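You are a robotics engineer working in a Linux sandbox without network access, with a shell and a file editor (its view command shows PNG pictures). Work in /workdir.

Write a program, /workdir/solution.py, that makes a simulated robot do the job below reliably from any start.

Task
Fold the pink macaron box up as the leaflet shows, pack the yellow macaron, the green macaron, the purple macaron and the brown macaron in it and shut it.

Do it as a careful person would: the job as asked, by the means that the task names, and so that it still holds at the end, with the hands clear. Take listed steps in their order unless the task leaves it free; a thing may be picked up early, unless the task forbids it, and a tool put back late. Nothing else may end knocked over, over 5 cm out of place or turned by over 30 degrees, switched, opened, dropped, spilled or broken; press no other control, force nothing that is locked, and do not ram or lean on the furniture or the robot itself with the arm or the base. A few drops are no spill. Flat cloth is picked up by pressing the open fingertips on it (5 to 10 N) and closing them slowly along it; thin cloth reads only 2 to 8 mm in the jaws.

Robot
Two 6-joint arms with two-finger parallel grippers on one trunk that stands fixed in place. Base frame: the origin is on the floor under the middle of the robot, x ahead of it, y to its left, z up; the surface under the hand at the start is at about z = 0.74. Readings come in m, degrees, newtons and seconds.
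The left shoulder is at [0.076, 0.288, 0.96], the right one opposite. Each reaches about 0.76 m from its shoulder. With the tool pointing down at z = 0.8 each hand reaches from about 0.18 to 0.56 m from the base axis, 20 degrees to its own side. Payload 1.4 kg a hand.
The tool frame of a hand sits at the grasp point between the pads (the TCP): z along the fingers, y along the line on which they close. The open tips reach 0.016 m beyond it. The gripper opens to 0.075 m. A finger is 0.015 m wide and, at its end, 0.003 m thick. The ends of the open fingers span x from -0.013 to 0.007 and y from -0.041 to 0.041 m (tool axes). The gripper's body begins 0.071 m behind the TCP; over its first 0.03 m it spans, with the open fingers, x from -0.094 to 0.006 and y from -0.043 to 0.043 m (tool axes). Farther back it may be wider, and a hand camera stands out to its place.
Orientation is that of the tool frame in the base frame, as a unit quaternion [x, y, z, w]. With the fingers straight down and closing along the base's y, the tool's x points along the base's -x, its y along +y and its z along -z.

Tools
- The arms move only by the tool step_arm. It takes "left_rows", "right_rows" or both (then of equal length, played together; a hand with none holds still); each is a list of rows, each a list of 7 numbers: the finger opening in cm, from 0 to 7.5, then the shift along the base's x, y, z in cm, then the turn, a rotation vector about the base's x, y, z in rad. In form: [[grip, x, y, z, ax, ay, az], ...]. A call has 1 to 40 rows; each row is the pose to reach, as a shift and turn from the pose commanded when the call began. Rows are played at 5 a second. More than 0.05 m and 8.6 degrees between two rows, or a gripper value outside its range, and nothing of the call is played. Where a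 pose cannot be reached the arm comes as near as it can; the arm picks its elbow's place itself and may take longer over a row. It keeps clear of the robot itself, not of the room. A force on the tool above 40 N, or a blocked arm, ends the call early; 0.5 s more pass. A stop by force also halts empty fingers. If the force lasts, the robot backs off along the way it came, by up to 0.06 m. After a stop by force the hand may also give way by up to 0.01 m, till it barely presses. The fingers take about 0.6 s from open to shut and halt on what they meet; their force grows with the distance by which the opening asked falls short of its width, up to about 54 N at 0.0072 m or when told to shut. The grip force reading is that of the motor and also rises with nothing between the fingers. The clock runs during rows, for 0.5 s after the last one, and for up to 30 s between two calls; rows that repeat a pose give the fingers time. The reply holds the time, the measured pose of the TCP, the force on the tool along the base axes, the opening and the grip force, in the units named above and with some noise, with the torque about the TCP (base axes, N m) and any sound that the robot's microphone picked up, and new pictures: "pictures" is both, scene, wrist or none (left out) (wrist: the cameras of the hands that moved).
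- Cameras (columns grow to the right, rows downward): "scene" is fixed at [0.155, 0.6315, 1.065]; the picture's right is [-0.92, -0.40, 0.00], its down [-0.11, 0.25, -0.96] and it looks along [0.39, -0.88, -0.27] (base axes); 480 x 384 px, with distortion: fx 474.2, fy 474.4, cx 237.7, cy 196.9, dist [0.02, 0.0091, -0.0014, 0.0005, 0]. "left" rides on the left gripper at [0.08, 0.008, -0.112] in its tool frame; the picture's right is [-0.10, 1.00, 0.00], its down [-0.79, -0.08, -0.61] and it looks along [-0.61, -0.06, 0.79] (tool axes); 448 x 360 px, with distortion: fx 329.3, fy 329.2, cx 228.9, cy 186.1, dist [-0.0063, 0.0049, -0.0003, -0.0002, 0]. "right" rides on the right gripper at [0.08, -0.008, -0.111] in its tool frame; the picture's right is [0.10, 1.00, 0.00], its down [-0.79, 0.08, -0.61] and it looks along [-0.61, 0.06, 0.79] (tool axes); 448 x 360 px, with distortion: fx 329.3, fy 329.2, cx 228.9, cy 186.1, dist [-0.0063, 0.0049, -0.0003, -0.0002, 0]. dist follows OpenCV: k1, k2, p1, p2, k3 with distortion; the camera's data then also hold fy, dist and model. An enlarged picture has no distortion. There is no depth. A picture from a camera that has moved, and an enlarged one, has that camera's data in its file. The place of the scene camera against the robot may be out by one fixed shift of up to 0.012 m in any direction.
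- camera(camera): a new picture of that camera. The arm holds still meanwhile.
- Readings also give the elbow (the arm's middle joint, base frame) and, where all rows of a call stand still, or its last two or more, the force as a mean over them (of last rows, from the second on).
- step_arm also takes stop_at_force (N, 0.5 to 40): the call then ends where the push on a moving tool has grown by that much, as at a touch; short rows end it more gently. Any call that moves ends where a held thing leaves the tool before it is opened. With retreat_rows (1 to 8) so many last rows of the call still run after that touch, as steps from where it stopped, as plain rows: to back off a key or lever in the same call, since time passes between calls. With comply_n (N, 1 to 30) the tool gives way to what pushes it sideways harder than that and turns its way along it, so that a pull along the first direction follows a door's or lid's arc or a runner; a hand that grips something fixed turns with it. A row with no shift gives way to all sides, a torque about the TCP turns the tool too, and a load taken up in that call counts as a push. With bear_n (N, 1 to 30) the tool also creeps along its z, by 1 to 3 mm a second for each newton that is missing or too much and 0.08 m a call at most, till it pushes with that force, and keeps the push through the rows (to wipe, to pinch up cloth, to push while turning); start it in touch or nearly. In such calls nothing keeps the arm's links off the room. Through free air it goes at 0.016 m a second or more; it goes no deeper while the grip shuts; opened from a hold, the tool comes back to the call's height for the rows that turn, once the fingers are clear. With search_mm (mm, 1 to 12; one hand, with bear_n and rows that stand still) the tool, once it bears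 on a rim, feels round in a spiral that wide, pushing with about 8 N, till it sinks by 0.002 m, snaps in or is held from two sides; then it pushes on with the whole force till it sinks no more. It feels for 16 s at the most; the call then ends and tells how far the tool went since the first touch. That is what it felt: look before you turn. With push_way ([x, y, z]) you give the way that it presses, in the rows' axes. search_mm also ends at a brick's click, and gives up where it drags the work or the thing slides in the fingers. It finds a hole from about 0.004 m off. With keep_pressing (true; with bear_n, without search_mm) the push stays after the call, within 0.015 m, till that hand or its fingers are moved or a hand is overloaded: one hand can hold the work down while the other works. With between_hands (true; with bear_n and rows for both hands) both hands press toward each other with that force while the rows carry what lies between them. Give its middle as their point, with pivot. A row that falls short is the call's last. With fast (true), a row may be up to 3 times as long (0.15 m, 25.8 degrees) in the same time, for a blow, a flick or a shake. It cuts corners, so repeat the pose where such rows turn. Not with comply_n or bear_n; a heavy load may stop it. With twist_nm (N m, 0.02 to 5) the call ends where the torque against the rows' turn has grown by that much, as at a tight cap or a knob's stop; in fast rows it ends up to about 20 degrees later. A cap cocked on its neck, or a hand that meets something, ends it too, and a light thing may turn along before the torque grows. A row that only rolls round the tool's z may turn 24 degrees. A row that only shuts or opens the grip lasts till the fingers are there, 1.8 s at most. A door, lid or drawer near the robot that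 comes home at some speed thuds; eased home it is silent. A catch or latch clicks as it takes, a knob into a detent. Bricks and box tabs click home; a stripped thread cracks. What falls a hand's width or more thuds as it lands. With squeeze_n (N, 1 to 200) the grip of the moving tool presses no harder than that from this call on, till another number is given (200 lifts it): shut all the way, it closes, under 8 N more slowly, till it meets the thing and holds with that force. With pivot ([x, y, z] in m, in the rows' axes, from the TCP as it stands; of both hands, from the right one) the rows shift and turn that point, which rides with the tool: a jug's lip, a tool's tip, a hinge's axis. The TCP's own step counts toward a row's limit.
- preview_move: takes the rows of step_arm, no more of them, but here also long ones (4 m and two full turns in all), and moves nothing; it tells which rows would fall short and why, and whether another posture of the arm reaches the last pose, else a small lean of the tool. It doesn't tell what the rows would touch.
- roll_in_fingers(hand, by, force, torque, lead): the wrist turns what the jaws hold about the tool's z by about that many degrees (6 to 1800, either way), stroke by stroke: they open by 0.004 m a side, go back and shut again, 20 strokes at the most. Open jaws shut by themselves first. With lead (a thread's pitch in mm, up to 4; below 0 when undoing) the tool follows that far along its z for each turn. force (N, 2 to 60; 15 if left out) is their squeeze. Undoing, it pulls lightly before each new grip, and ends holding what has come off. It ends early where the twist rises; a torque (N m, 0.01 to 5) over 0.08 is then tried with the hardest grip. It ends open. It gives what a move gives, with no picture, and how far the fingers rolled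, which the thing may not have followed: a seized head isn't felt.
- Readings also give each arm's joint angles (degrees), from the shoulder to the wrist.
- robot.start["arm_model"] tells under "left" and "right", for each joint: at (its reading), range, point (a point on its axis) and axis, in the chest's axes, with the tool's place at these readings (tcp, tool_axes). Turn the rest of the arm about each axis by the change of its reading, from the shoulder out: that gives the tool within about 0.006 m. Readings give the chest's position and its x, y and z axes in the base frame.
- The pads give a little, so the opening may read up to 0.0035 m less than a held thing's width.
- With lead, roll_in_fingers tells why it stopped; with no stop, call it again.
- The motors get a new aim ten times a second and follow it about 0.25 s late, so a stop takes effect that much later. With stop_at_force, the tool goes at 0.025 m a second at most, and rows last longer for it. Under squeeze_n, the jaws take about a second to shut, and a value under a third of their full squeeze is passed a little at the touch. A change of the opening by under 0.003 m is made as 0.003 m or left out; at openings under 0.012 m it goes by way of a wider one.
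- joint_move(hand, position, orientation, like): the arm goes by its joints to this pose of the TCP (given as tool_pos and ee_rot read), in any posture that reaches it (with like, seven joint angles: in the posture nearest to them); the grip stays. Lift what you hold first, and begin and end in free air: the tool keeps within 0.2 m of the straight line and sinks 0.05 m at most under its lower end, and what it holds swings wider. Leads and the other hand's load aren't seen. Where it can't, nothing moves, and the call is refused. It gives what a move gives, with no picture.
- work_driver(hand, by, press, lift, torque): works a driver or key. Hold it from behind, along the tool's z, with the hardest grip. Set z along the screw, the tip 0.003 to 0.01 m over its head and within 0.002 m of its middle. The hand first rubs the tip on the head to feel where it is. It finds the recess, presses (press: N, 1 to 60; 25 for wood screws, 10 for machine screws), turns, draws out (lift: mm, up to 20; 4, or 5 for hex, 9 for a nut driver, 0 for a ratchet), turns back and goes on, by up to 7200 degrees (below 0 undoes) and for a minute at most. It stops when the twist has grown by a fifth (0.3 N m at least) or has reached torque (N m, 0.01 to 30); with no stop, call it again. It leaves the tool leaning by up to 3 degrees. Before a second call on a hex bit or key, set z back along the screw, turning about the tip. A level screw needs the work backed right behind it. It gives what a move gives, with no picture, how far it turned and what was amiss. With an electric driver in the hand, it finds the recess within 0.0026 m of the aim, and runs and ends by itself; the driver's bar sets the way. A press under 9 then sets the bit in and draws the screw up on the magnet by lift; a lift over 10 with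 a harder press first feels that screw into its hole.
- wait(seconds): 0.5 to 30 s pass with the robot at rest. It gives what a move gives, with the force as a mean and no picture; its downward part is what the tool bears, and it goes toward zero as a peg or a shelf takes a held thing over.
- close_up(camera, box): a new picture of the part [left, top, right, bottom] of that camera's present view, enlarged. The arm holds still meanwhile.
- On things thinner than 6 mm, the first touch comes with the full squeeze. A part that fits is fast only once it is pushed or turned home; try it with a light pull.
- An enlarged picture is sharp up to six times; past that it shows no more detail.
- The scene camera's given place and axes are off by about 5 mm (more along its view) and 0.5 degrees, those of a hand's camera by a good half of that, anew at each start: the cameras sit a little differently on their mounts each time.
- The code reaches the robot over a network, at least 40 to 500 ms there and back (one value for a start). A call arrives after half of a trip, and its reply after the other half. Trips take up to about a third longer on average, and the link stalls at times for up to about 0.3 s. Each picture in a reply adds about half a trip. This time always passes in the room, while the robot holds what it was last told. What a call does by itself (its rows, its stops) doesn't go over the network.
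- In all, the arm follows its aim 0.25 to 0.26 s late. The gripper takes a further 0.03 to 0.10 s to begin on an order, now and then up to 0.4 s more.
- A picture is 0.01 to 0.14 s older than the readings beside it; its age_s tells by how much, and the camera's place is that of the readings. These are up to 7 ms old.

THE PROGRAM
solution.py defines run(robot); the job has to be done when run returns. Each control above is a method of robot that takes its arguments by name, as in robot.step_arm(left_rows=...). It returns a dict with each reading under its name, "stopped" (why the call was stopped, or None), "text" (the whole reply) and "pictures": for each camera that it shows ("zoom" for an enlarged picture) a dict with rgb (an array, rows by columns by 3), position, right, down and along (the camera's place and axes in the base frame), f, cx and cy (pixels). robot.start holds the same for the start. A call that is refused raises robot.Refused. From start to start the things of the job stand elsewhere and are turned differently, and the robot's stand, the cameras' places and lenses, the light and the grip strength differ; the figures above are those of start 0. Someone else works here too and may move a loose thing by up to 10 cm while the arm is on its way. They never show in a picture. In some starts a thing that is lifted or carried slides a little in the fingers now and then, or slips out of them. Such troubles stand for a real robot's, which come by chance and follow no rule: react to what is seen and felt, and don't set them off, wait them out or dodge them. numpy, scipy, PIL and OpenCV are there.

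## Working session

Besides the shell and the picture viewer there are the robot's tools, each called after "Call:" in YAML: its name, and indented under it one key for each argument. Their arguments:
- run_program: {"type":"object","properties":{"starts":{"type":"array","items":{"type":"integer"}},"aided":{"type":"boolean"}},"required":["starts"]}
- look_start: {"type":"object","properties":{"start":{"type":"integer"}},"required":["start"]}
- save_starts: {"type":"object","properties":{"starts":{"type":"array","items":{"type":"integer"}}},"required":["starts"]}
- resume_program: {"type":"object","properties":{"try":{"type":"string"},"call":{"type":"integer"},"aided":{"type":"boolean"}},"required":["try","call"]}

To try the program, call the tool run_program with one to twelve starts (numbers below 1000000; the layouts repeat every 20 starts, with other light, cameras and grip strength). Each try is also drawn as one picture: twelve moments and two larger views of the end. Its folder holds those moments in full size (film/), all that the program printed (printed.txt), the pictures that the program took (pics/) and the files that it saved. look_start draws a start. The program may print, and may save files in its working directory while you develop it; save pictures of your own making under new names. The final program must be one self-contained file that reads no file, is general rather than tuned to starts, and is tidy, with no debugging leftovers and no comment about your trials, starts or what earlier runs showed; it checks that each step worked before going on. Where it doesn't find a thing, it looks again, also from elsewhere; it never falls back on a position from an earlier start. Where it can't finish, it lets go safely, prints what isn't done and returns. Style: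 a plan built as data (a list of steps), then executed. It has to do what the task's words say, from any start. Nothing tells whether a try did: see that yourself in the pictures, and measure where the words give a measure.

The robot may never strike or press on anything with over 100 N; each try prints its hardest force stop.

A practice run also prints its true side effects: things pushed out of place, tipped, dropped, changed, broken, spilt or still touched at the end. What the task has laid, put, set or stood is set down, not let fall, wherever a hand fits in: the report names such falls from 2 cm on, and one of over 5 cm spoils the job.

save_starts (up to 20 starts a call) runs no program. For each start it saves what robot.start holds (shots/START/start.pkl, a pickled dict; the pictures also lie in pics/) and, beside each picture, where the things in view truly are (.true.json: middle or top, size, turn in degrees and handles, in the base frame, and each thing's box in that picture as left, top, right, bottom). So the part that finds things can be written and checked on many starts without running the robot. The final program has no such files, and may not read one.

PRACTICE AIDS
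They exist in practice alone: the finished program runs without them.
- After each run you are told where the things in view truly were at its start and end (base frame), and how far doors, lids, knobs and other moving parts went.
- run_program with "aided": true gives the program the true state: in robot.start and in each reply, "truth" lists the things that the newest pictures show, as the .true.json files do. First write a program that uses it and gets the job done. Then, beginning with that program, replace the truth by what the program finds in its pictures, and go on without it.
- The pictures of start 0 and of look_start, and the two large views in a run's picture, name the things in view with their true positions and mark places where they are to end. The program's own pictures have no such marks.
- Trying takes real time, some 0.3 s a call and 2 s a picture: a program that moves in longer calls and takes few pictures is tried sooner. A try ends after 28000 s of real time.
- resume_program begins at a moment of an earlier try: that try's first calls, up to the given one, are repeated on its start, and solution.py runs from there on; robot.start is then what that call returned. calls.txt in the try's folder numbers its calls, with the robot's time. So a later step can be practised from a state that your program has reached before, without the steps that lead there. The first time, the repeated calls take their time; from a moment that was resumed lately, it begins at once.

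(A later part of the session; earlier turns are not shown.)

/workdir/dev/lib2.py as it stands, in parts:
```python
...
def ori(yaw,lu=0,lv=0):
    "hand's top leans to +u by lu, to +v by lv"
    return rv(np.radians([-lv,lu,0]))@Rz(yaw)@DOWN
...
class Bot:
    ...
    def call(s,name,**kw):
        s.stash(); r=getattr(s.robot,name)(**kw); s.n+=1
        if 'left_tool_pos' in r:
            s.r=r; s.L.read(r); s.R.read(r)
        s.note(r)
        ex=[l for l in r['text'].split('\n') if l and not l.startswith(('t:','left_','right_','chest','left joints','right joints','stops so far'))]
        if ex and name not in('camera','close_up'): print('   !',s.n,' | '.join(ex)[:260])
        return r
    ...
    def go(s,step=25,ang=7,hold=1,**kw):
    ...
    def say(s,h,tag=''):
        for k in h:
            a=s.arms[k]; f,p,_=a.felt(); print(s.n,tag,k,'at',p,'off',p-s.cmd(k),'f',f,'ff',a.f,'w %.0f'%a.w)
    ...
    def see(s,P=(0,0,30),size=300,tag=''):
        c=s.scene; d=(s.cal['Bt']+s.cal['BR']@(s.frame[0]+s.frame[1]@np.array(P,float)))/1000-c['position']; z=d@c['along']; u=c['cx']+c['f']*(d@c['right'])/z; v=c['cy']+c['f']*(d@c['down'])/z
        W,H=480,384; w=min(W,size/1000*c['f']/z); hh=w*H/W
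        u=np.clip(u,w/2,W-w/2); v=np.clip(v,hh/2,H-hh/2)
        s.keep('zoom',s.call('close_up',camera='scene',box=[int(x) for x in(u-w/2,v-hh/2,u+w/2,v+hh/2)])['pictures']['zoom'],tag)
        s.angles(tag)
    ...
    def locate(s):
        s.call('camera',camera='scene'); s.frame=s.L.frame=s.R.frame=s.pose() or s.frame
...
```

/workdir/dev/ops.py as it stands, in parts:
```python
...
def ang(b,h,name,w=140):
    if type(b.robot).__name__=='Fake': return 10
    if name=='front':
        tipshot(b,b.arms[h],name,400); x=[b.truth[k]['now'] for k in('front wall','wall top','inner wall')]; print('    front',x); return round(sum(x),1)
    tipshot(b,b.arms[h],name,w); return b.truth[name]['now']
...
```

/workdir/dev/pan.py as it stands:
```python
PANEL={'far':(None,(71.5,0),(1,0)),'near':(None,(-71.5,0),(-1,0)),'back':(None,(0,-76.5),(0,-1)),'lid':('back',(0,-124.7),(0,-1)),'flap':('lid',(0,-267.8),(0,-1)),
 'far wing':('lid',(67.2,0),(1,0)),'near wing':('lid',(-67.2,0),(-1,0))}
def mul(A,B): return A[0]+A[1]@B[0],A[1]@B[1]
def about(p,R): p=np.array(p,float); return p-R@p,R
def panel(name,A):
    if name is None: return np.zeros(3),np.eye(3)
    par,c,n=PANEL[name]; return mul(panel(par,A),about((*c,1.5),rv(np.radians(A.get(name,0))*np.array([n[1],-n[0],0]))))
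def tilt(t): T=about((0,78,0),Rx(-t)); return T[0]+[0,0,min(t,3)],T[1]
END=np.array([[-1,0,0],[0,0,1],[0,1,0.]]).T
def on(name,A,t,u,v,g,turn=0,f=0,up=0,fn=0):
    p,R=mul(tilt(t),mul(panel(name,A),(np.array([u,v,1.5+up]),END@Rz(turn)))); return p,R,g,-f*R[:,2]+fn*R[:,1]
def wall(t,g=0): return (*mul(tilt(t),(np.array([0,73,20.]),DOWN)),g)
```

```bash
cd /workdir/dev; for f in e13.py e14.py e15.py e16.py e17.py e18.py e19.py; do echo "## $f"; cat $f; done; cat dry.py; cat sheet.py; cat pr
```

```text
## e13.py
def main(b):
    play(b,[(pin,'R'),(front,),(front2,),(front3,),(away,'L'),(away,'R')]); b.see()
## e14.py
def front3(b,U=15):
    h='L'; b.L.tip=np.array([0,0,16.]); O=ori(0,0,0); b.locate()
    def Q(vi,vo,z,f=(0,0)): return (np.array([U,(vi+vo)/2,z]),O,vo-vi,(0,*f))
    def T(t,vo,f,wt):
        C,S=cs(t); c,s=cs(wt); v=76.5-6.8*s-30*S+1.5*C+np.interp(t,[60,100],[3,0]); return Q(v,max(v,vo),49.6+6.8*c+30*C+1.5*S,(-f*C,-f*S))
    b.go(L=[Q(150,150,105),Q(150,150,62),Q(125,125,68,(-2,0)),Q(100,100,80,(-2,0)),T(15,0,2.5,10)],step=6); b.say('L',ang(b,h,'front')); d=None
    for t,vo,f in((35,70,3),(60,85,3.5),(85,88,4),(105,88,4),(120,84,4),(135,82,3),(150,80,2)):
        d=track(b,h,[T(t,vo,f,min(t*.45,45))],d=d,lim=(0,12,3)); b.say('L',(t,ang(b,h,'front')))
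    letgo(b,'R',10)
    p=b.cmd('L'); b.go(L=[((U,72.5+d[1],21),None,11)],step=3,hold=3); b.say('L',ang(b,h,'front')); b.see((0,60,40),260)
def home(b):
    b.R.tip=np.array([-3,0,16.]); O=ori(-50,-13,-38); p=b.cmd('R')
    b.go(R=[((-25,-30,60),),((-48,-40,80),O),((-48,70.5,70),),((-48,70.5,60),)],step=12); b.say('R'); b.see((0,60,40),260)
    for z,f in((56,3),(55,10),(54,16),(52,22),(51,28)):
        b.go(R=[((-48,70.5,z),None,None,(0,0,-f))],step=1,hold=2); b.say('R',ang(b,'L','front'))
    b.see((0,60,40),260)
    b.go(R=[((-48,70.5,54),),((-48,70.5,75),),((-48,0,90),)],step=8)
    p=b.cmd('L'); b.go(L=[(p,None,28),(p+[0,0,55],)],step=8); ang(b,'L','front'); b.see((0,60,40),260)
def main(b):
    front3(b); print('== home',b.n); home(b)
## e15.py
def move(b,B):
    c=b.cal; b.frame=b.L.frame=b.R.frame=(c['BR'].T@(np.array([*B,740.])-c['Bt']),c['BR'].T)
def grab(b):
    b.locate(); b.L.tip=b.R.tip=np.array([0,0,16.])
    b.go(L=[((0,73,80),DOWN,40),wall(0,40),wall(0),wall(0)],R=[((0,-150,130),ori(0,0,-30),60),((0,-230,200),ori(0,0,-45),60)],step=15,hold=3); b.say('L')
    b.go(L=[wall(3)]); move(b,(340,90)); b.go(L=[wall(3)],R=[((0,-310,190),ori(0,-5,-55),60)],step=10)
    b.go(L=[wall(t) for t in range(8,29,5)]); b.see((0,-100,100),500); b.say('L')
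def raise_(b):
    A=dict(back=-2); b.go(R=[on('flap',A,28,0,-330,60)]); b.snap('right'); b.go(R=[on('flap',A,28,0,-250,60),on('flap',A,28,0,-250,0)],step=15,hold=3); b.see((0,-100,100),500); b.say('R')
    S=[(t,28-t-2) for t in range(24,-1,-4)]+[(0,a) for a in range(33,89,5)]
    for part in (S[:7],S[7:13],S[13:]):
        b.go(L=[wall(t) for t,a in part],R=[on('flap',dict(back=a),t,0,-250,0,f=3,fn=np.interp(a,[0,25],[0,3.5])) for t,a in part],step=50,ang=8); b.see((0,-70,100),500); b.say('LR'); state(b)
    b.go(R=[on('flap',dict(back=a),0,0,-250,0) for a in (76,68,60)]+[on('flap',dict(back=52),0,0,-250,50),on('flap',dict(back=52),0,0,-330,50)]); b.see((0,-70,100),500)
def state(b):
    if type(b.robot).__name__=='Fake': return dict(back=50,lid=5)
    T=b.truth['lid']; c=b.frame[1].T@(b.cal['BR'].T@(np.array(T['centre'])*1000-b.cal['Bt'])-b.frame[0]); l=T['now']
    bw=min(np.arange(0,100,.5),key=lambda a:np.linalg.norm((mul(panel('lid',dict(back=a,lid=l)),(np.array([0,-196.2,1.5]),np.eye(3)))[0]-c)[1:])); print('state',bw,l); return dict(back=bw,lid=l)
def wing(b,s,top=130):
    name='far wing' if s>0 else 'near wing'; a0=0 if s>0 else 45; b.see((0,-70,100),500); T=0; A=state(b)
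    def W(a,v,g,k=1): return on(name,{**A,name:a},T,s*86,v,g,0 if s>0 else -180*k)
    if s<0: b.go(R=[on('lid',A,T,u,-335,70,turn) for u,turn in((60,0),(0,-45),(-40,-90))])
    b.go(R=[W(a0,-335,70)]); b.snap('right'); b.go(R=[W(a0,-232,70),W(a0,-232,0)],step=15,hold=3); b.see((0,-130,130),400); b.say('R')
    for part in (range(a0+10,71,10),range(80,top+1,10)): b.go(R=[W(a,-232,0) for a in part]); b.see((0,-130,130),400); b.say('LR')
    b.go(R=[W(a,-232,0) for a in range(top,69,-10)]+[W(70,-232,20),W(70,-335,20)],step=15); b.see((0,-130,130),400)
def main(b):
    b.mem['next']=0; play(b,[(grab,),(raise_,),(wing,1),(wing,-1)])
## e16.py
def move(b,B,yaw=0):
    c=b.cal; b.frame=b.L.frame=b.R.frame=(c['BR'].T@(np.array([*B,740.])-c['Bt']),c['BR'].T@Rz(yaw))
def state(b):
    if type(b.robot).__name__=='Fake': return dict(back=32,lid=12)
    T=b.truth['lid']; c=b.frame[1].T@(b.cal['BR'].T@(np.array(T['centre'])*1000-b.cal['Bt'])-b.frame[0]); l=T['now']
    bw=min(np.arange(0,100,.5),key=lambda a:np.linalg.norm((mul(panel('lid',dict(back=a,lid=l)),(np.array([0,-196.2,1.5]),np.eye(3)))[0]-c)[1:])); print('state',bw,l); return dict(back=bw,lid=l)
def near(b,top=130,T=12):
    s=-1; name='near wing'; a0=45; A=dict(back=32,lid=12)
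    move(b,(340,100),-10); b.go(L=[wall(3),wall(T)],R=[on('lid',A,T,60,-345,70)])
    def W(a,v,g,k=1): return on(name,{**A,name:a},T,s*86,v,g,-180*k)
    b.go(R=[on('lid',A,T,u,-335,70,turn) for u,turn in((0,-45),(-40,-90))])
    b.go(R=[W(a0,-335,70)]); b.snap('right'); b.go(R=[W(a0,-232,70),W(a0,-232,0)],step=15,hold=3); b.see((0,-130,130),400); b.say('R')
    for part in (range(a0+10,71,10),range(80,top+1,10)): b.go(R=[W(a,-232,0) for a in part]); b.see((0,-130,130),400); b.say('LR')
    b.go(R=[W(a,-232,0) for a in range(top,69,-10)]+[W(70,-232,20),W(70,-335,20)],step=15); b.see((0,-130,130),400)
    b.go(R=[on('lid',A,T,u,-345,70,turn) for u,turn in((-40,-45),(-20,0))])
def flap(b,top=130):
    A=dict(back=32,lid=12); move(b,(340,60),0); b.go(L=[wall(3),wall(0)],R=[on('lid',A,0,-20,-345,70)]); b.see((0,-130,100),400); A=state(b)
    b.go(R=[on('flap',A,0,-20,-278,70),on('flap',A,0,-20,-278,0)],step=15,hold=3)
    def F(k,f,g=0,v=-278): return on('flap',dict(back=A['back']*(1-k)+4*k,lid=A['lid']*(1-k),flap=f),0,-20,v,g)
    b.go(R=[F(k,k*70) for k in np.arange(.1,1.01,.1)]); b.see((0,-200,50),400); b.say('LR')
    b.go(R=[F(1,f) for f in range(75,top+1,5)]); b.see((0,-200,50),400); b.say('LR')
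    b.go(R=[F(1,f) for f in range(top,69,-10)]+[F(1,70,30),F(1,70,30,-330)]); b.see((0,-200,50),400); state(b)
def main(b):
    b.mem['next']=0; play(b,[(near,),(flap,)])
## e17.py
def crease(b,name,c,n,yaw,lv,r=29,D=54):
    c=np.array([*c,0.]); n=np.array([*n,0.]); b.R.tip=np.array([0,0,16.]); ax=cross(n,Z)
    def two(I,Q,f=0):
        I=np.array(I,float); Q=np.array(Q,float); d=Q-I; m=(I+Q)/2
        return (c+m[0]*n+m[1]*Z,rv(ax*np.arctan2(d[1],d[0]))@ori(yaw,0,lv),np.linalg.norm(d),-f*Z)
    def p(t,f): C,S=cs(t); return two((-D,3),(r*C+1.5*S,1.5+r*S-1.5*C),f)
    b.go(R=[two((-38,80),(32,100)),two((-38,12),(32,32)),two((-D,8),(15,30)),p(66,8)],step=12); b.say('R',ang(b,'R',name,400))
    for part in(((85,8),(100,9),(115,10),(130,12)),((145,14),(158,16),(170,18))):
        b.go(R=[p(t,f) for t,f in part],step=3,ang=3,hold=2); b.say('R',ang(b,'R',name,400)); b.see((0,-200,50),400)
    b.go(R=[p(175,24)],ang=3,hold=2); b.say('R',ang(b,'R',name,400))
    b.go(R=[p(170,0),p(140,0),p(110,0),two((-D,8),(10,35)),two((-D,70),(10,90))],step=8); b.see((0,-200,50),400)
def shut(b):
    A=dict(back=3,lid=6); T=14; b.R.tip=np.array([0,0,16.])
    def P(bw,l,t,H,s=125,gap=0,f=0):
        p,R=mul(tilt(t),mul(panel('lid',dict(back=bw,lid=l)),(np.array([0,-124.7-s,-3.-gap]),np.eye(3)))); return p,ori(0,0,H-90),0,f*R[:,2]
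    b.go(R=[((0,-300,100),ori(0,0,-20),0),((0,-325,50),ori(0,0,-55))]); b.go(L=[wall(3),wall(T)]); b.go(R=[P(3,6,T,35,170,25),P(3,6,T,35,130,25)]); b.see((0,-150,80),500)
    b.go(R=[P(bw,6,t,35,f=1) for bw,t in((5,T),(15,8),(25,2),(35,0))],L=[wall(t) for t in(T,8,2,0)],step=50); b.see((0,-100,80),500)
    b.go(R=[P(bw,l,0,H,s,f=1.5) for bw,l,H,s in((50,8,35,120),(70,10,38,115),(88,12,45,110),(92,20,50,105))]); b.see((0,-100,80),500); b.say('LR')
    O=ori(0,0,45)
    b.go(L=[((0,73,21),None,25),((0,80,62),),((0,95,70),O,0),((0,72,60),)]); b.go(L=[((0,72,53),None,None,(0,-1,-8))],step=2); b.see((0,0,80),400); b.say('LR')
    for part in (((35,55),(50,60),(60,65)),((66,65),(72,65)),((76,65),(80,65))):
        b.go(R=[P(90,l,0,H,100,f=2) for l,H in part],step=8); b.see((0,0,60),300); b.say('LR')
    b.go(L=[((0,72,55),),((0,100,70),)],step=8)
    for l,f in((86,4),(90,8),(90,16)):
        b.go(R=[P(90,l,0,65,100,f=f)],step=4,hold=3); b.see((0,0,60),300); b.say('R')
    b.go(R=[P(90,90,0,65,100,gap=4),P(90,90,0,65,100,gap=110)],step=8,hold=10); b.see((0,0,60),300)
def main(b):
    b.mem['next']=0; play(b,[(crease,'left lid wing',(67.2,-205),(1,0),90,-10),(crease,'right lid wing',(-67.2,-205),(-1,0),90,-10),(shut,)])
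## e18.py
def P(bw,l,t,H,s=120,gap=0,f=0):
    p,R=mul(tilt(t),mul(panel('lid',dict(back=bw,lid=l)),(np.array([0,-124.7-s,-3.5-gap]),np.eye(3)))); return p,ori(0,0,H-90),0,f*R[:,2]
def K(bw,t,H,r=36,gap=0,f=0,yaw=-20):
    p,R=mul(tilt(t),mul(panel('back',dict(back=bw)),(np.array([0,-76.5-r,-2.5-gap]),np.eye(3)))); return p,Rz(yaw*cs(H)[0])@ori(0,0,H-90),0,f*R[:,2]
def up(b):
    T=42; b.go(R=[((0,-300,100),ori(0,0,-20),0),((0,-325,60),ori(0,0,-55))]); b.go(L=[wall(3)]); move(b,(340,100)); b.go(L=[wall(3),wall(14),wall(28),wall(T)])
    b.go(R=[K(0,T,20,140,80),K(0,T,18,36,20)]); b.see((0,-100,100),500)
    S=((0,T,18),(10,31,19),(20,20,20),(32,10,22),(50,0,26))
    b.go(R=[K(*x,f=min(x[0]/4,6)) for x in S],L=[wall(x[1]) for x in S],step=50,ang=12); b.see((0,-100,80),500); b.say('LR')
    b.go(R=[K(bw,0,H,f=6) for bw,H in((60,30),(75,38),(90,45))],step=6); b.see((0,-100,80),500); b.say('LR')
    b.go(R=[K(bw,0,H) for bw,H in((75,38),(55,28),(40,22))]+[K(40,0,22,70,25)],step=8); b.see((0,-100,80),500)
def shut(b):
    O=ori(0,0,40)
    b.go(L=[((0,73,21),None,25),((0,80,72),),((0,105,75),O,0),((0,90,38),),((0,80,38),)]); b.see((0,0,80),400)
    b.go(R=[K(45,0,26,38,8),K(50,0,28,38,f=2)],step=10)
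    b.go(R=[K(bw,0,H,38,f=4) for bw,H in((60,30),(75,38),(90,45))],L=[((0,80,38),None,None,(0,-4,0))],step=6); b.see((0,0,80),400); b.say('LR')
    for part in (((4,45,8),(15,50,18),(30,55,22)),((45,60,25),(60,65,28)),((70,65,45),(76,65,70)),((82,65,100),)):
        b.go(R=[P(90,l,0,H,s,f=min(150/s,5)) for l,H,s in part],step=6); b.see((0,0,60),300); b.say('LR')
    for l,f in((86,4),(90,8),(90,16)):
        b.go(R=[P(90,l,0,65,105,f=f)],step=4,hold=3); b.see((0,0,60),300); b.say('R')
    b.go(L=[((0,100,45),)]); b.go(R=[P(90,90,0,65,105,gap=4),P(90,90,0,65,105,gap=70)],step=8,hold=10); b.see((0,0,60),300)
def move(b,B,yaw=0):
    c=b.cal; b.frame=b.L.frame=b.R.frame=(c['BR'].T@(np.array([*B,740.])-c['Bt']),c['BR'].T@Rz(yaw))
def main(b):
    b.mem['next']=0; play(b,[(up,),(shut,)])
## e19.py
def front3(b,U=15):
    h='L'; b.L.tip=np.array([0,0,16.]); O=ori(0,0,0); b.locate()
    def Q(vi,vo,z,f=(0,0)): return (np.array([U,(vi+vo)/2,z]),O,vo-vi,(0,*f))
    def T(t,vo,f,wt,r=30):
        C,S=cs(t); c,s=cs(wt); v=76.5-6.8*s-r*S+1.5*C+np.interp(t,[60,100],[3,0]); return Q(v,max(v,vo),49.6+6.8*c+r*C+1.5*S,(-f*C*(.5 if t>50 else 1),-f*S))
    def V(I,Q,f):
        I=np.array(I,float); Q=np.array(Q,float); d=Q-I
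        return (np.r_[U,(I+Q)/2],ori(0,0,-np.degrees(np.arctan2(d[1],d[0]))),np.linalg.norm(d),(0,*f))
    b.go(L=[Q(150,150,105),Q(150,150,62),Q(125,125,68,(-2,0)),Q(100,100,80,(-2,0)),T(15,0,2.5,10)],step=6); b.say('L',ang(b,h,'front')); d=None
    for t,vo,f,wt,r in((35,70,3,15,30),(60,85,4,28,28)):
        d=track(b,h,[T(t,vo,f,wt,r)],d=d,lim=(0,12,3)); b.say('L',(t,ang(b,h,'front')))
    for w in(V((50,63),(82,48),(-1.5,-4)),V((57,59),(78,46),(-2,-5)),V((64,57),(78,48),(-2,-7)),V((64,54),(78,45),(-2,-14)),V((64,51),(78,42),(-2,-20)),V((64,47),(78,38),(-2,-16)),V((63,38),(78,34),(-1,-6)),V((64,24),(78,24),(0,-2))):
        b.go(L=[w],step=3,ang=4); b.say('L',ang(b,h,'front'))
    letgo(b,'R',10)
    b.go(L=[((U,73,22),None,0)],hold=5); b.say('L',ang(b,h,'front')); b.see((0,60,40),260); b.call('wait',seconds=30); b.say('L',ang(b,h,'front'))
    p=b.cmd('L'); b.go(L=[(p,None,28),(p+[0,0,55],)],step=8); ang(b,'L','front'); b.see((0,60,40),260)
def main(b): front3(b)
"kinematic dry run of ../solution.py: joint limits and clearances"
import sys,pickle,numpy as np,importlib.util,os,io,contextlib
from scipy.spatial import cKDTree
from scipy.spatial.transform import Rotation as Rot
sys.path.insert(0,'/workdir/dev'); from clr2 import hand
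import lib1; from lib1 import Chain,rv,J
from cal2 import CAL
st=pickle.load(open('/workdir/shots/2/start.pkl','rb'))
import json,glob
T=[t for f in sorted(glob.glob('/workdir/shots/2/pics/*.true.json')) for t in json.load(open(f))['things']]
class Fake:
    class Refused(Exception): pass
    def __init__(s):
        s.start=dict(st,truth=T); s.ch={h:Chain(st['arm_model'][h]) for h in('left','right')}; s.q={}; s.g={}; s.n=0; s.bad=[]
        for h,c in s.ch.items(): s.q[h]=c.ik(np.array(st[h+'_tool_pos'])*1000,Rot.from_quat(st[h+'_ee_rot']).as_matrix(),c.at); s.g[h]=75
    def reply(s):
        r=dict(text='',stopped=None,pictures={k:st['pictures']['scene'] for k in('scene','zoom','left','right')},truth=T)
        for h,c in s.ch.items():
            t,R=c.fk(s.q[h])[:2]; r.update({h+'_tool_pos':t/1000,h+'_ee_rot':Rot.from_matrix(R).as_quat(),h+'_force':[0,0,0],h+'_moment':[0,0,0],h+'_joint angles':np.insert(np.degrees(s.q[h]),2,0),h+'_grip_width':s.g[h]/1000,h+'_grasp_force':0})
        return r
    def check(s):
        C={};Lk={};o=dict()
        for h,c in s.ch.items():
            k=CAL[h]; q=s.q[h]; t,R,P,A=c.fk(q); pts=hand(s.g[h],1 if h=='left' else -1); X=np.vstack(list(pts.values()))
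            W=X@R.T+t; o['plat']=min(o.get('plat',999),np.hypot(np.maximum(W[:,0]-146,0),np.maximum(W[:,2]-844,0)).min()-20)
            l=[P[2],P[3],t+R@[-42.5,0,-167],t+R@[-42.5,0,-131]]; Lk[h]=np.vstack([a+(b-a)*np.linspace(0,1,12)[:,None] for a,b in zip(l,l[1:])])
            t,R=c.fk(q+k['off']+k['sag']*(c.grav(q)-lib1.G0))[:2]; C[h]=((X@R.T+t)-k['Bt'])@k['BR']
            o['low']=min(o.get('low',999),C[h][len(pts['finger']):,2].min()-15)
            o['lim']=min(o.get('lim',999),np.degrees(np.minimum(q-c.lim[:,0],c.lim[:,1]-q)).min()); o['elbow']=min(o.get('elbow',999),160-np.degrees(q[2]))
        o['hands']=cKDTree(C['left']).query(C['right'])[0].min()-8; o['links']=np.linalg.norm(Lk['left'][:,None]-Lk['right'],axis=2).min()-142
        return o
    def step_arm(s,**kw):
        s.n+=1; T0={h:c.fk(s.q[h])[:2] for h,c in s.ch.items()}; n=max(len(kw.get(h+'_rows',[])) for h in s.ch); w={}
        for i in range(n):
            for h,c in s.ch.items():
                if h+'_rows' in kw:
                    r=np.array(kw[h+'_rows'][i]); s.q[h]=c.ik(T0[h][0]+r[1:4]*10,rv(r[4:])@T0[h][1],s.q[h]); s.g[h]=r[0]*10
            if i%2==0 or i==n-1:
                for k,v in s.check().items(): w[k]=min(w.get(k,999),v)
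        w={k:int(v) for k,v in w.items() if v<5}
        if w: s.bad.append((s.n,w))
        return s.reply()
    def joint_move(s,hand,position,orientation,like): s.n+=1; s.q[hand]=np.radians(np.array(like)[J]); return s.reply()
    def __getattr__(s,k):
        def f(**kw): s.n+=1; return s.reply()
        return f
sp=importlib.util.spec_from_file_location('sol','/workdir/solution.py'); m=importlib.util.module_from_spec(sp); sp.loader.exec_module(m)
os.chdir('/tmp'); f=Fake()
if m.STATE:
    z=pickle.loads(m.STATE); f.q={'left':z['L']['qc'],'right':z['R']['qc']}; f.g={'left':z['L']['g'],'right':z['R']['g']}; f.n=z['n']; T[:]=list(z['truth'].values()); f.start.update(f.reply())
with contextlib.redirect_stdout(io.StringIO()) as o: m.run(f)
print('calls',f.n); print('\n'.join(l for l in o.getvalue().split('\n') if 'LIMIT' in l))

import re
st=[(int(l.split()[-1]),l[3:50]) for l in o.getvalue().split('\n') if re.match(r'==.* \d+$',l)]
for (n0,t),(n1,_) in zip(st or [(0,'')],st[1:]+[(9999,'')]):
    w={}
    for n,d in f.bad:
        if n0<n<=n1:
            for k,v in d.items():
                if v<w.get(k,(99,))[0]: w[k]=(v,n-n0)
    if w: print(t,w)
import sys,pickle,glob,cv2,numpy as np
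d=sorted(glob.glob('/workdir/runs/*'))[-1] if len(sys.argv)<2 or sys.argv[1]=='-' else glob.glob(f'/workdir/runs/{sys.argv[1]}*')[0]
L=pickle.load(open(d+'/log.pkl','rb'))
if len(sys.argv)>2 and sys.argv[2]!='-': L=eval(sys.argv[2])
n=int(sys.argv[3]) if len(sys.argv)>3 else 4; W=int(sys.argv[4]) if len(sys.argv)>4 else 384
z=[]
for l in L:
    im=cv2.resize(l['pic']['rgb'],(W,W*4//5),interpolation=cv2.INTER_AREA)[...,::-1].copy(); im=(255*(im/255)**0.8).astype('u1'); cv2.putText(im,f"{l['n']} {l['tag']}",(4,16),0,.55,(255,255,0),2); z.append(im)
while len(z)%n: z.append(z[0]*0)
cv2.imwrite('/tmp/g.png',np.vstack([np.hstack(z[i:i+n]) for i in range(0,len(z),n)])); print(d,len(L))
#!/bin/bash
grep -v '^touch\|^meet' $(ls -d /workdir/runs/* | tail -1)/printed.txt | head -${1:-40}
```

```bash
cd /workdir; for r in 028 029 030; do echo "## $r"; cat runs/${r}*/printed.txt | cut -c1-200 | grep -v "track\|touch\|meet" | tail -60; done; ls start0 start0/pics
```

```text
## 028
== step 6 ear ['L', -1] at call 96
99 -36.2 L at [-85.7 101.4  15.8] off [-1.8  0.4 -0.2] f [ 0.1  0.6 -0.4] ff [0. 0. 0.] w 60
101 9.2 L at [-44.2 116.1  17.1] off [ 7.2 -3.8  2.1] f [ 0.4  0.1 -3.8] ff [2. 0. 0.] w 45
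103 (20, 27.9) L at [-37.7 109.8  15.5] off [ 3.3 -2.7  1.1] f [ 4.2 -1.9 -4. ] ff [ 1.9 -0.7  0. ] w 35
105 (40, 43.4) L at [-31.1 101.3  14.5] off [ 2.4 -2.5  1.4] f [ 4.1 -3.  -2.9] ff [ 1.5 -1.3  0. ] w 29
LIMIT left [  28.2   30.8  115.8   40.1   59.6 -118.1]
107 (60, 62.1) L at [-26.4  86.1  24. ] off [-0.4 -2.1 -0.7] f [ 3.5 -2.8 -1. ] ff [ 1.  -1.7  0. ] w 29
109 (80, 85.9) L at [-23.   68.8  35.5] off [-2.2 -3.4  0.3] f [ 4.5 -3.1 -2.3] ff [ 0.3 -2.   0. ] w 29
111 (100, 109.3) L at [-19.   59.8  34. ] off [-3.  -3.9  0.1] f [-3.   1.5  4.2] ff [-0.3 -2.   0. ] w 29
113 (120, 130.0) L at [-23.9  56.8  31.9] off [-4.  -2.6 -1. ] f [-3.1  1.1  4.4] ff [-1.  -1.7  0. ] w 29
115 (140, 144.8) L at [-32.8  46.9  33.7] off [-6.  -1.1 -0. ] f [ 0.  -1.8  0.9] ff [-1.5 -1.3  0. ] w 29
117 (140, 144.2) L at [-32.4  44.3  32.7] off [-7.4 -2.3 -0.5] f [ 2.7 -2.6 -2.4] ff [-1.5 -1.3  0. ] w 29
   117  box 0 0 -0.2 tilt 0 rbe=-36 rs=83 lbe=-18 rfe=144 ls=86 lfe=-18
   119 right front ear box 0 1 -0.2 tilt 0 rbe=-36 rs=82 lbe=-18 rfe=81 ls=86 lfe=-18
== step 7 ear ['L', 1] at call 119
122 -18.5 L at [ 81.9 101.5  15.9] off [-2.   0.4 -0.1] f [ 0.6 -0.2 -1.3] ff [0. 0. 0.] w 60
124 9.8 L at [ 44.6 119.8  13.5] off [-6.8 -0.1 -1.5] f [-4.   1.2  3.8] ff [-2.  0.  0.] w 45
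126 (20, 27.4) L at [ 34.6 112.2  12. ] off [-6.4 -0.3 -2.3] f [-4.4  0.7  4.4] ff [-1.9 -0.7  0. ] w 35
128 (40, 41.8) L at [ 30.8 100.8  14.2] off [-5.3 -0.9 -1.6] f [-4.9  1.6  4.5] ff [-1.5 -1.3  0. ] w 30
130 (60, 62.3) L at [25.2 82.8 27.8] off [-3.6 -3.8  0.1] f [-3.3  2.1  3.2] ff [-1.  -1.7  0. ] w 30
132 (80, 82.2) L at [22.8 70.5 35. ] off [-1.8 -2.7 -0.3] f [-0.4 -1.4  3.7] ff [-0.3 -2.   0. ] w 30
134 (100, 107.5) L at [18.7 59.8 34.8] off [-1.3 -3.5  0.5] f [ 3.3 -1.6 -2. ] ff [ 0.3 -2.   0. ] w 30
136 (120, 129.0) L at [24.7 55.6 33.9] off [ 0.6 -3.5  1.3] f [ 4.3 -3.3 -3.6] ff [ 1.  -1.7  0. ] w 30
138 (140, 143.6) L at [31.  46.6 32.3] off [ 0.6 -2.   0.4] f [ 4.  -3.1 -0.7] ff [ 1.5 -1.3  0. ] w 29
140 (140, 143.9) L at [30.1 44.5 33.3] off [ 0.1 -2.9  0.8] f [ 4.2 -3.2 -1.4] ff [ 1.5 -1.3  0. ] w 29
   140  box 0 0 0.2 tilt 0 rbe=-36 rs=82 lbe=-18 rfe=81 ls=76 lfe=144
   142 left front ear box 0 0 0.2 tilt 0 rbe=-36 rs=82 lbe=-18 rfe=81 ls=76 lfe=80
== step 8 away ['L'] at call 142
== step 9 away ['R'] at call 144
== step 10 pin ['L'] at call 146
155 hold L at [-22.4  16.3   6.4] off [-10.3  -3.7   0.1] f [  2.3  -2.  -23.8] ff [  0.   0. -26.] w 0
== step 11 ear ['R', -1] at call 156
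159 -35.9 R at [ -86.6 -103.5   16.3] off [-2.7 -2.4  0.3] f [-1.2 -0.7 -0.4] ff [0. 0. 0.] w 60
161 9.6 R at [ -46.3 -118.2   17.1] off [5.1 1.7 2.1] f [ 4.1  0.8 -3.3] ff [2. 0. 0.] w 45
163 (20, 27.9) R at [ -36.5 -111.3   15.5] off [4.5 1.2 1.2] f [ 3.1  1.  -3.6] ff [1.9 0.7 0. ] w 35
LIMIT right [  26.6   36.5  109.2   47.9   62.4 -123.2]
   ! 164 right hand out of reach, approached as far as the arm can: row 3 (row 3: joint 6 at its end (1 is at the shoulder); short by 0.003 m and 6.0 degrees)
SHORT
164  L at [-21.7  18.1   6.3] off [-9.5 -3.6  0. ] f [  1.1  -0.7 -22. ] ff [  0.   0. -26.] w 0
164  R at [ -35.1 -102.7   14.1] off [-2.8 -1.1 -0.5] f [ 4.   1.8 -1.5] ff [0. 0. 0.] w 30
   165  box 0 0 0.0 tilt 0 rbe=41 rs=84 lbe~-18 rfe=81 ls=76 lfe=80
## 029
== step 6 ear ['L', -1] at call 96
100 83.0 L at [-12.2  76.4  33. ] off [-0.5 -2.8  1. ] f [ 3.3 -2.4 -2.2] ff [ 0.5 -1.9  0. ] w 29
102 41.7 L at [-79.4 125.4  32.4] off [-2.3  0.4 -0.6] f [0.1 0.1 0.5] ff [0. 0. 0.] w 29
104 91.9 L at [-56.3  81.9  33.2] off [-2.3  3.9  0.3] f [  2.5  -7.  -10.4] ff [ 0. -2.  0.] w 43
   ! 105 stopped in row 12 (left hand): the force on the tool passed its limit at 42 N (the readings are from after the stop); the commanded pose is now the measured one
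106 95.1 L at [-66.3  95.2  30.6] off [ 2.9 11.6 -0.5] f [ -1.9 -20.8 -34.9] ff [0. 0. 0.] w 25
   106  box 0 0 0.0 tilt 0 rbe=-36 rs=82 lbe=-18 rfe=95 ls=86 lfe=-18
   108 right front ear box 0 0 -0.2 tilt 0 rbe=-36 rs=85 lbe=-18 rfe=62 ls=86 lfe=-18
== step 7 ear ['L', 1] at call 108
112 86.4 L at [ 9.8 74.3 31.9] off [-1.8 -4.9 -0.1] f [-1.7  0.1  2.3] ff [-0.5 -1.9  0. ] w 30
114 43.4 L at [ 74.2 122.1  30.9] off [-2.8 -2.9 -2.1] f [ 0.7  0.5 -1.4] ff [0. 0. 0.] w 30
116 93.5 L at [51.9 83.5 31.1] off [-2.1  5.5 -1.9] f [ 3.6 -7.1 -6.6] ff [ 0. -2.  0.] w 43
118 104.4 L at [68.1 73.8 30.6] off [ 7.7 28.8 -2.4] f [  2.  -13.1 -14. ] ff [0. 0. 0.] w 26
   118  box 1 -3 -6.0 tilt 0 rbe=-36 rs=85 lbe=-18 rfe=62 ls=83 lfe=104
   120 left front ear box 0 -3 -6.2 tilt 0 rbe=-36 rs=85 lbe=-18 rfe=62 ls=83 lfe=58
== step 8 away ['L'] at call 120
== step 9 away ['R'] at call 122
== step 10 pin ['L'] at call 124
132 hold L at [-22.8  13.2   5.1] off [-10.8  -6.8  -1.4] f [  2.4  -3.  -26.3] ff [  0.   0. -26.] w 0
== step 11 ear ['R', -1] at call 133
137 50.3 R at [ -2.5 -42.1  48.5] off [ 9.2 37.  16.5] f [ 5.2  3.1 -0.9] ff [0.5 1.9 0. ] w 30
139 50.4 R at [-70.8 -90.1  51.1] off [ 6.2 34.9 18.2] f [ 0.5  1.2 -0.6] ff [0. 0. 0.] w 30
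141 71.7 R at [-74.4 -84.8  55.5] off [-20.4  -6.7  22.5] f [  2.   15.  -21.3] ff [0. 2. 0.] w 42
143 99.7 R at [-63.7 -77.8  52.9] off [ -3.2 -32.8  19.9] f [ -4.3  17.8 -27.1] ff [0. 0. 0.] w 25
   143  box 4 -0 1.7 tilt 0 rbe=100 rs=92 lbe~-18 rfe=62 ls=83 lfe=58
   145 right back ear box 4 -0 1.7 tilt 0 rbe=54 rs=90 lbe=-18 rfe=62 ls=83 lfe=58
== step 12 ear ['R', 1] at call 145
   ! 147 right hand out of reach, approached as far as the arm can: row 7 (row 7: joint 4 at its end (1 is at the shoulder); short by 0.022 m and 2.0 degrees)
SHORT
147  L at [-22.8  14.8   4.4] off [-7.1 -6.9 -2. ] f [  0.6  -1.7 -25.3] ff [  0.   0. -26.] w 0
147  R at [ 74.7 -61.7 104.3] off [ 4.4  1.5 -0.1] f [-8.  -2.5  0.7] ff [0. 0. 0.] w 60
   148  box 0 0 0.2 tilt 0 rbe=54 rs=90 lbe=-18 rfe=62 ls=83 lfe=58
## 030
== step 6 ear ['L', -1] at call 96
100 83.0 L at [-12.2  76.4  33. ] off [-0.5 -2.8  1. ] f [ 3.3 -2.4 -2.2] ff [ 0.5 -1.9  0. ] w 29
102 41.7 L at [-79.5 125.5  32. ] off [-2.5  0.5 -1. ] f [0.1 0.1 0.6] ff [0. 0. 0.] w 29
104 99.3 L at [-59.9  75.1  33.3] off [-0.4 -2.9  0.4] f [ 1.9 -2.1 -1.2] ff [ 0. -2.  0.] w 51
106 147.3 L at [-61.5  46.7  31.4] off [-2.   0.6 -1.6] f [ 1.  -2.2 -0.8] ff [ 0. -1.  0.] w 25
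   106  box 0 0 -0.2 tilt 0 rbe=-36 rs=91 lbe=-18 rfe=147 ls=86 lfe=-18
   108 right front ear box 0 1 -0.2 tilt 0 rbe=-36 rs=85 lbe=-18 rfe=79 ls=86 lfe=-18
== step 7 ear ['L', 1] at call 108
112 84.2 L at [ 9.2 76.4 33.1] off [-2.5 -2.7  1.1] f [ 0.6 -0.9  3.8] ff [-0.5 -1.9  0. ] w 29
114 42.0 L at [ 75.8 125.1  31.2] off [-1.2  0.  -1.8] f [ 0.6 -0.2 -2.4] ff [0. 0. 0.] w 29
116 99.6 L at [55.6 73.9 33.6] off [-3.9 -4.1  0.6] f [ 3.5 -3.  -1.4] ff [ 0. -2.  0.] w 51
118 150.0 L at [57.2 46.6 33.2] off [-2.3  0.6  0.2] f [ 3.9 -3.7 -1.7] ff [ 0. -1.  0.] w 26
   118  box 0 0 0.2 tilt 0 rbe=-36 rs=85 lbe=-18 rfe=79 ls=91 lfe=150
   120 left front ear box 0 0 0.2 tilt 0 rbe=-36 rs=85 lbe=-18 rfe=79 ls=80 lfe=81
== step 8 away ['L'] at call 120
== step 9 away ['R'] at call 122
== step 10 pin ['L'] at call 124
132 hold L at [-21.1  18.    4.8] off [-9.1 -2.  -1.8] f [  0.6  -2.4 -25.4] ff [  0.   0. -26.] w 0
== step 11 ear ['R', -1] at call 133
137 85.3 R at [-13.5 -78.1  32.4] off [-1.8  1.   0.4] f [ 5.   2.8 -2.1] ff [0.5 1.9 0. ] w 29
139 42.7 R at [ -78.7 -125.4   32.3] off [-1.7 -0.4 -0.7] f [ 0.4 -0.4  1.1] ff [0. 0. 0.] w 29
141 102.3 R at [-59.3 -75.2  33.6] off [0.2 2.8 0.6] f [ 1.7  2.5 -1.7] ff [0. 2. 0.] w 54
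143 148.7 R at [-62.9 -47.6  32.5] off [-3.4 -1.6 -0.5] f [ 2.5  2.9 -0.8] ff [0. 1. 0.] w 25
   143  box -0 -0 0.2 tilt 0 rbe=149 rs=90 lbe=-18 rfe=79 ls=80 lfe=81
   145 right back ear box -0 -0 0.2 tilt 0 rbe=80 rs=84 lbe~-18 rfe=79 ls=80 lfe=81
== step 12 ear ['R', 1] at call 145
149 85.4 R at [  9.9 -77.2  31.3] off [-1.8  1.9 -0.7] f [-1.   0.4  1.8] ff [-0.5  1.9  0. ] w 30
151 43.0 R at [  76.  -124.6   32.7] off [-1.   0.4 -0.3] f [-0.5 -0.7 -0.8] ff [0. 0. 0.] w 30
153 100.6 R at [ 57.5 -75.3  33.5] off [-2.   2.7  0.5] f [ 3.6  2.2 -1.4] ff [0. 2. 0.] w 54
155 148.5 R at [ 57.7 -47.9  32.2] off [-1.8 -1.9 -0.8] f [ 5.2  3.9 -2.3] ff [0. 1. 0.] w 25
   155  box 0 0 0.0 tilt 0 rbe=80 rs=84 lbe=148 rfe=79 ls=90 lfe=81
   157 left back ear box -0 -0 -0.2 tilt 0 rbe=80 rs=84 lbe=79 rfe=79 ls=82 lfe=81
== step 13 away ['R'] at call 157
== step 14 away ['L'] at call 159
== end at call 161
start0:
pics

start0/pics:
000_left.json
000_left.png
000_right.json
000_right.png
000_scene.json
000_scene.png
```

View /workdir/start0/pics/000_scene.png

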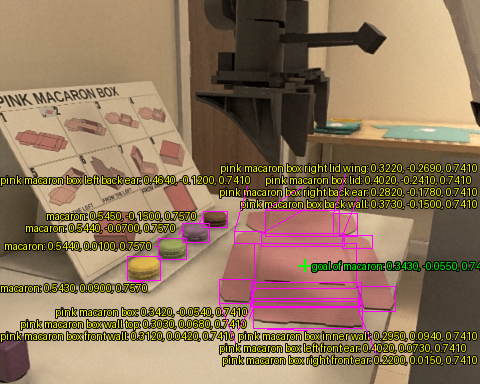

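```bash
cd /workdir/dev; cat > e20.py <<'E'
def seat(b):
    b.locate(); b.L.tip=np.array([-2,0,16.]); O=ori(-90,0,-15)
    b.go(R=[((-20,-100,130),ori(0,0,-10))]); b.go(L=[((0,70,90),O,0),((0,69,58),)]); b.see((0,60,40),260)
    for z,f in((54,3),(53,12),(52,20),(51,27),(50,33)):
        b.go(L=[((0,69,z),None,None,(0,0,-f))],step=1,hold=2); b.say('L',ang(b,'L','front'))
    b.see((0,60,40),260)
    b.go(L=[((0,69,52),),((0,69,75),)],step=8); ang(b,'L','front'); b.call('wait',seconds=30); ang(b,'L','front'); b.see((0,60,40),260)
def main(b): seat(b)
E
RES="042 241" ./mk ops.py pan.py e20.py; ls ../runs | tail -15
```

```text
calls 254

 {'links': (-39, 247)}
037_start2
038_start2
039_start2
040_start2
041_start2
042_start2
043_start2
044_start2
045_start2
046_start2
047_start2
048_start2
049_start2
050_start2
051_start2
```

Call:
resume_program:
  try: "042_start2"
  call: 241
  aided: true

```text
start 2: the program ran to its end; ended at 424 s after 4 calls; force stops 0; side effects: none; picture: runs/052_start2/film.png
truly, at the start (base frame, m): pink macaron box middle [0.332, -0.008, 0.741], turned -173.0 degrees; macaron middle [0.535, 0.101, 0.757], turned 91.0 degrees; pink macaron box inside top [0.332, -0.009, 0.743], turned -173.0 degrees; macaron middle [0.537, 0.021, 0.757], turned 131.0 degrees; macaron middle [0.538, -0.059, 0.757], turned 171.0 degrees; macaron middle [0.54, -0.139, 0.757], turned -149.0 degrees; pink macaron box back wall middle [0.343, -0.108, 0.741], turned to -0.0 degrees (shut 90.0, open 0.0); pink macaron box right back ear middle [0.249, -0.118, 0.741], turned to 0.0 degrees (shut 90.0, open 0.0); pink macaron box lid middle [0.355, -0.203, 0.741], turned to 0.0 degrees (shut 90.0, open 0.0); pink macaron box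 right lid wing middle [0.27, -0.216, 0.741], turned to 0.0 degrees (shut 90.0, open 0.0); pink macaron box right side middle [0.237, -0.019, 0.741], turned to -0.0 degrees (shut 90.0, open 0.0); pink macaron box left back ear middle [0.438, -0.096, 0.741], turned to 0.0 degrees (shut 90.0, open 0.0); pink macaron box left lid wing middle [0.44, -0.196, 0.741], turned to 0.0 degrees (shut 90.0, open 0.0); pink macaron box right front ear middle [0.225, 0.083, 0.741], turned to -0.0 degrees (shut 90.0, open 0.0); pink macaron box left side middle [0.427, 0.003, 0.741], turned to -0.0 degrees (shut 90.0, open 0.0); pink macaron box front wall middle [0.32, 0.092, 0.741], turned to -0.0 degrees (shut 90.0, open 0.0)
truly, at the end (base frame, m): pink macaron box middle [0.361, 0.008, 0.742], turned -177.0 degrees; macaron middle [0.535, 0.101, 0.757], turned 91.0 degrees; pink macaron box inside top [0.361, 0.006, 0.743], turned -177.0 degrees; macaron middle [0.537, 0.021, 0.757], turned 131.0 degrees; macaron middle [0.538, -0.059, 0.757], turned 171.0 degrees; macaron middle [0.54, -0.139, 0.757], turned -149.0 degrees; pink macaron box wall top middle [0.357, 0.081, 0.79], turned to 79.6 degrees (shut 90.0, open 0.0); pink macaron box inner wall middle [0.357, 0.077, 0.767], turned to 99.5 degrees (shut 90.0, open 0.0); pink macaron box front wall middle [0.356, 0.084, 0.766], turned to 89.5 degrees (shut 90.0, open 0.0); pink macaron box left front ear middle [0.399, 0.083, 0.766], turned to 89.6 degrees (shut 90.0, open 0.0); pink macaron box right front ear middle [0.314, 0.078, 0.766], turned to 89.6 degrees (shut 90.0, open 0.0); pink macaron box right back ear middle [0.32, -0.073, 0.766], turned to 79.6 degrees (shut 90.0, open 0.0); pink macaron box left side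 middle [0.433, 0.012, 0.766], turned to 88.8 degrees (shut 90.0, open 0.0); pink macaron box right side middle [0.289, 0.003, 0.766], turned to 88.8 degrees (shut 90.0, open 0.0); pink macaron box left back ear middle [0.411, -0.068, 0.766], turned to 78.4 degrees (shut 90.0, open 0.0); pink macaron box back wall middle [0.367, -0.093, 0.742], turned to -0.1 degrees (shut 90.0, open 0.0)
truly, parts that move: pink macaron box back wall turns from 90 (shut) to 0 (open) degrees: -0 at the start, -1.7 to 0.2 on the way, -0.1 at the end; pink macaron box right back ear turns from 90 (shut) to 0 (open) degrees: 0 at the start, -74.1 to 148.7 on the way, 79.6 at the end; pink macaron box lid turns from 90 (shut) to 0 (open) degrees: 0 at the start, -0.1 to 0 on the way, -0.1 at the end; pink macaron box right lid wing turns from 90 (shut) to 0 (open) degrees: 0 at the start, 0 to 0 on the way, 0 at the end; pink macaron box right side turns from 90 (shut) to 0 (open) degrees: -0 at the start, -0 to 159.7 on the way, 88.8 at the end; pink macaron box left back ear turns from 90 (shut) to 0 (open) degrees: 0 at the start, -42 to 148.5 on the way, 78.4 at the end; pink macaron box left lid wing turns from 90 (shut) to 0 (open) degrees: 0 at the start, 0 to 0 on the way, -0 at the end; pink macaron box right front ear turns from 90 (shut) to 0 (open) degrees: -0 at the start, -74.1 to 147.3 on the way, 89.6 at the end
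   ! 244 left hand out of reach, approached as far as the arm can: row 12 (row 12: the arm would meet the other arm; short by 0.003 m and 9.0 degrees)

SHORT
244  L at [ 0.1 72.8 89.2] off [-2.7  1.9  1. ] f [ 3.8 -2.9 -0.7] ff [0. 0. 0.] w 5
244  R at [ -20.8 -100.2  129.7] off [-0.8 -0.2 -0.3] f [ 0.   2.  -2.2] ff [0. 0. 0.] w 0
   245  box 0 0 0.0 tilt 0 rbe=80 rs=89 lbe=78 rfe=90 ls=89 fw=90 lfe=90 wt=80 iw=100
```

```bash
cd /workdir/dev; sed -i 's/b.go(R=\[((-20,-100,130),ori(0,0,-10))\])/b.go(R=[((-20,-100,130),ori(0,0,-15)),((-20,-200,150),ori(0,0,-15))])/' e20.py; RES="042 241" ./mk ops.py pan.py e20.py
```

```text
calls 254
```

Call:
resume_program:
  try: "042_start2"
  call: 241
  aided: true

```text
start 2: the program ran to its end; ended at 471 s after 20 calls; force stops 0; side effects: none; picture: runs/053_start2/film.png
truly, at the start (base frame, m): pink macaron box middle [0.332, -0.008, 0.741], turned -173.0 degrees; macaron middle [0.535, 0.101, 0.757], turned 91.0 degrees; pink macaron box inside top [0.332, -0.009, 0.743], turned -173.0 degrees; macaron middle [0.537, 0.021, 0.757], turned 131.0 degrees; macaron middle [0.538, -0.059, 0.757], turned 171.0 degrees; macaron middle [0.54, -0.139, 0.757], turned -149.0 degrees; pink macaron box back wall middle [0.343, -0.108, 0.741], turned to -0.0 degrees (shut 90.0, open 0.0); pink macaron box right back ear middle [0.249, -0.118, 0.741], turned to 0.0 degrees (shut 90.0, open 0.0); pink macaron box lid middle [0.355, -0.203, 0.741], turned to 0.0 degrees (shut 90.0, open 0.0); pink macaron box right lid wing middle [0.27, -0.216, 0.741], turned to 0.0 degrees (shut 90.0, open 0.0); pink macaron box right side middle [0.237, -0.019, 0.741], turned to -0.0 degrees (shut 90.0, open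 0.0); pink macaron box left back ear middle [0.438, -0.096, 0.741], turned to 0.0 degrees (shut 90.0, open 0.0); pink macaron box left lid wing middle [0.44, -0.196, 0.741], turned to 0.0 degrees (shut 90.0, open 0.0); pink macaron box right front ear middle [0.225, 0.083, 0.741], turned to -0.0 degrees (shut 90.0, open 0.0); pink macaron box left side middle [0.427, 0.003, 0.741], turned to -0.0 degrees (shut 90.0, open 0.0); pink macaron box front wall middle [0.32, 0.092, 0.741], turned to -0.0 degrees (shut 90.0, open 0.0)
truly, at the end (base frame, m): pink macaron box middle [0.358, 0.01, 0.742], turned -177.0 degrees; macaron middle [0.535, 0.101, 0.757], turned 91.0 degrees; pink macaron box inside top [0.358, 0.008, 0.743], turned -177.0 degrees; macaron middle [0.537, 0.021, 0.757], turned 131.0 degrees; macaron middle [0.538, -0.059, 0.757], turned 171.0 degrees; macaron middle [0.54, -0.139, 0.757], turned -149.0 degrees; pink macaron box wall top middle [0.355, 0.083, 0.79], turned to 84.0 degrees (shut 90.0, open 0.0); pink macaron box inner wall middle [0.355, 0.08, 0.766], turned to 95.1 degrees (shut 90.0, open 0.0); pink macaron box front wall middle [0.355, 0.087, 0.766], turned to 89.4 degrees (shut 90.0, open 0.0); pink macaron box left front ear middle [0.398, 0.085, 0.766], turned to 89.6 degrees (shut 90.0, open 0.0); pink macaron box left side middle [0.43, 0.013, 0.766], turned to 88.9 degrees (shut 90.0, open 0.0); pink macaron box right side middle [0.286, 0.007, 0.766], turned to 88.9 degrees (shut 90.0, open 0.0); pink macaron box left back ear middle [0.407, -0.067, 0.766], turned to 78.3 degrees (shut 90.0, open 0.0); pink macaron box right back ear middle [0.316, -0.07, 0.766], turned to 79.6 degrees (shut 90.0, open 0.0); pink macaron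 box lid middle [0.367, -0.186, 0.742], turned to 0.6 degrees (shut 90.0, open 0.0); pink macaron box right lid wing middle [0.282, -0.193, 0.742], turned to 0.0 degrees (shut 90.0, open 0.0)
truly, parts that move: pink macaron box back wall turns from 90 (shut) to 0 (open) degrees: -0 at the start, -0.1 to -0 on the way, -0.1 at the end; pink macaron box right back ear turns from 90 (shut) to 0 (open) degrees: 0 at the start, 0 to 79.6 on the way, 79.6 at the end; pink macaron box lid turns from 90 (shut) to 0 (open) degrees: 0 at the start, -1.8 to 0.6 on the way, 0.6 at the end; pink macaron box right lid wing turns from 90 (shut) to 0 (open) degrees: 0 at the start, 0 to 0 on the way, 0 at the end; pink macaron box right side turns from 90 (shut) to 0 (open) degrees: -0 at the start, -0 to 88.9 on the way, 88.9 at the end; pink macaron box left back ear turns from 90 (shut) to 0 (open) degrees: 0 at the start, 0 to 78.4 on the way, 78.3 at the end; pink macaron box left lid wing turns from 90 (shut) to 0 (open) degrees: 0 at the start, 0 to 0 on the way, -0 at the end; pink macaron box right front ear turns from 90 (shut) to 0 (open) degrees: -0 at the start, -0 to 89.6 on the way, 89.6 at the end
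   245  box 0 0 0.0 tilt 0 rbe=80 rs=89 lbe=78 rfe=90 ls=89 fw=90 lfe~90 wt=80 iw=100
    front [89.5, 79.6, 99.5]
247 268.6 L at [-2.4 71.9 54.9] off [-2.4  2.9  0.9] f [ 1.9 -1.  -5.8] ff [ 0.  0. -3.] w 0
    front [89.5, 79.6, 99.4]
249 268.5 L at [-0.8 73.7 54.4] off [-0.8  4.7  1.4] f [  0.5   1.5 -14.7] ff [  0.   0. -12.] w 0
    front [89.4, 82.3, 96.8]
251 268.5 L at [ 0.1 79.1 54.4] off [ 0.1 10.1  2.4] f [ -0.3   2.6 -22.2] ff [  0.   0. -20.] w 0
    front [89.4, 84.0, 95.1]
253 268.5 L at [-0.6 91.7 55.4] off [-0.6 22.7  4.4] f [ -1.3  -2.  -21.9] ff [  0.   0. -27.] w 0
    front [89.4, 84.0, 95.1]
255 268.5 L at [ -0.5 101.   54. ] off [-0.5 32.   4. ] f [ -2.1  -6.3 -20. ] ff [  0.   0. -33.] w 0
   256  box -1 8 -0.2 tilt 30 rbe~80 l=-2 rs=89 lbe~78 rfe=90 ls=89 fw=89 lfe~90 wt=84 iw=95
    front [89.4, 84.0, 95.1]
    front [89.4, 84.0, 95.1]
   261  box -2 2 -0.9 tilt 0 rbe=80 rs=89 lbe=78 rfe=90 ls=89 fw=89 lfe~90 wt=84 iw=95
```

```bash
cd /workdir/dev; cat > e20.py <<'E'
def seat(b):
    b.locate(); b.L.tip=np.array([-2,0,16.]); O=ori(-90,0,-17)
    b.go(R=[((-20,-100,130),ori(0,0,-15)),((-20,-200,150),ori(0,0,-15))]); b.go(L=[((0,68,90),O,0),((0,67,58),)])
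    for z,f in((54,3),(54,12),(53,20),(52,27),(51,33)):
        b.go(L=[((0,67,z),None,None,(0,-.22*f,-f))],step=1,hold=2); b.say('L',ang(b,'L','front'))
    b.see((0,60,40),260)
    b.go(L=[((0,69,52),),((0,69,75),)],step=8); ang(b,'L','front'); b.call('wait',seconds=30); ang(b,'L','front'); b.see((0,60,40),260)
def main(b): seat(b)
E
RES="042 241" ./mk ops.py pan.py e20.py
```

```text
calls 253
```

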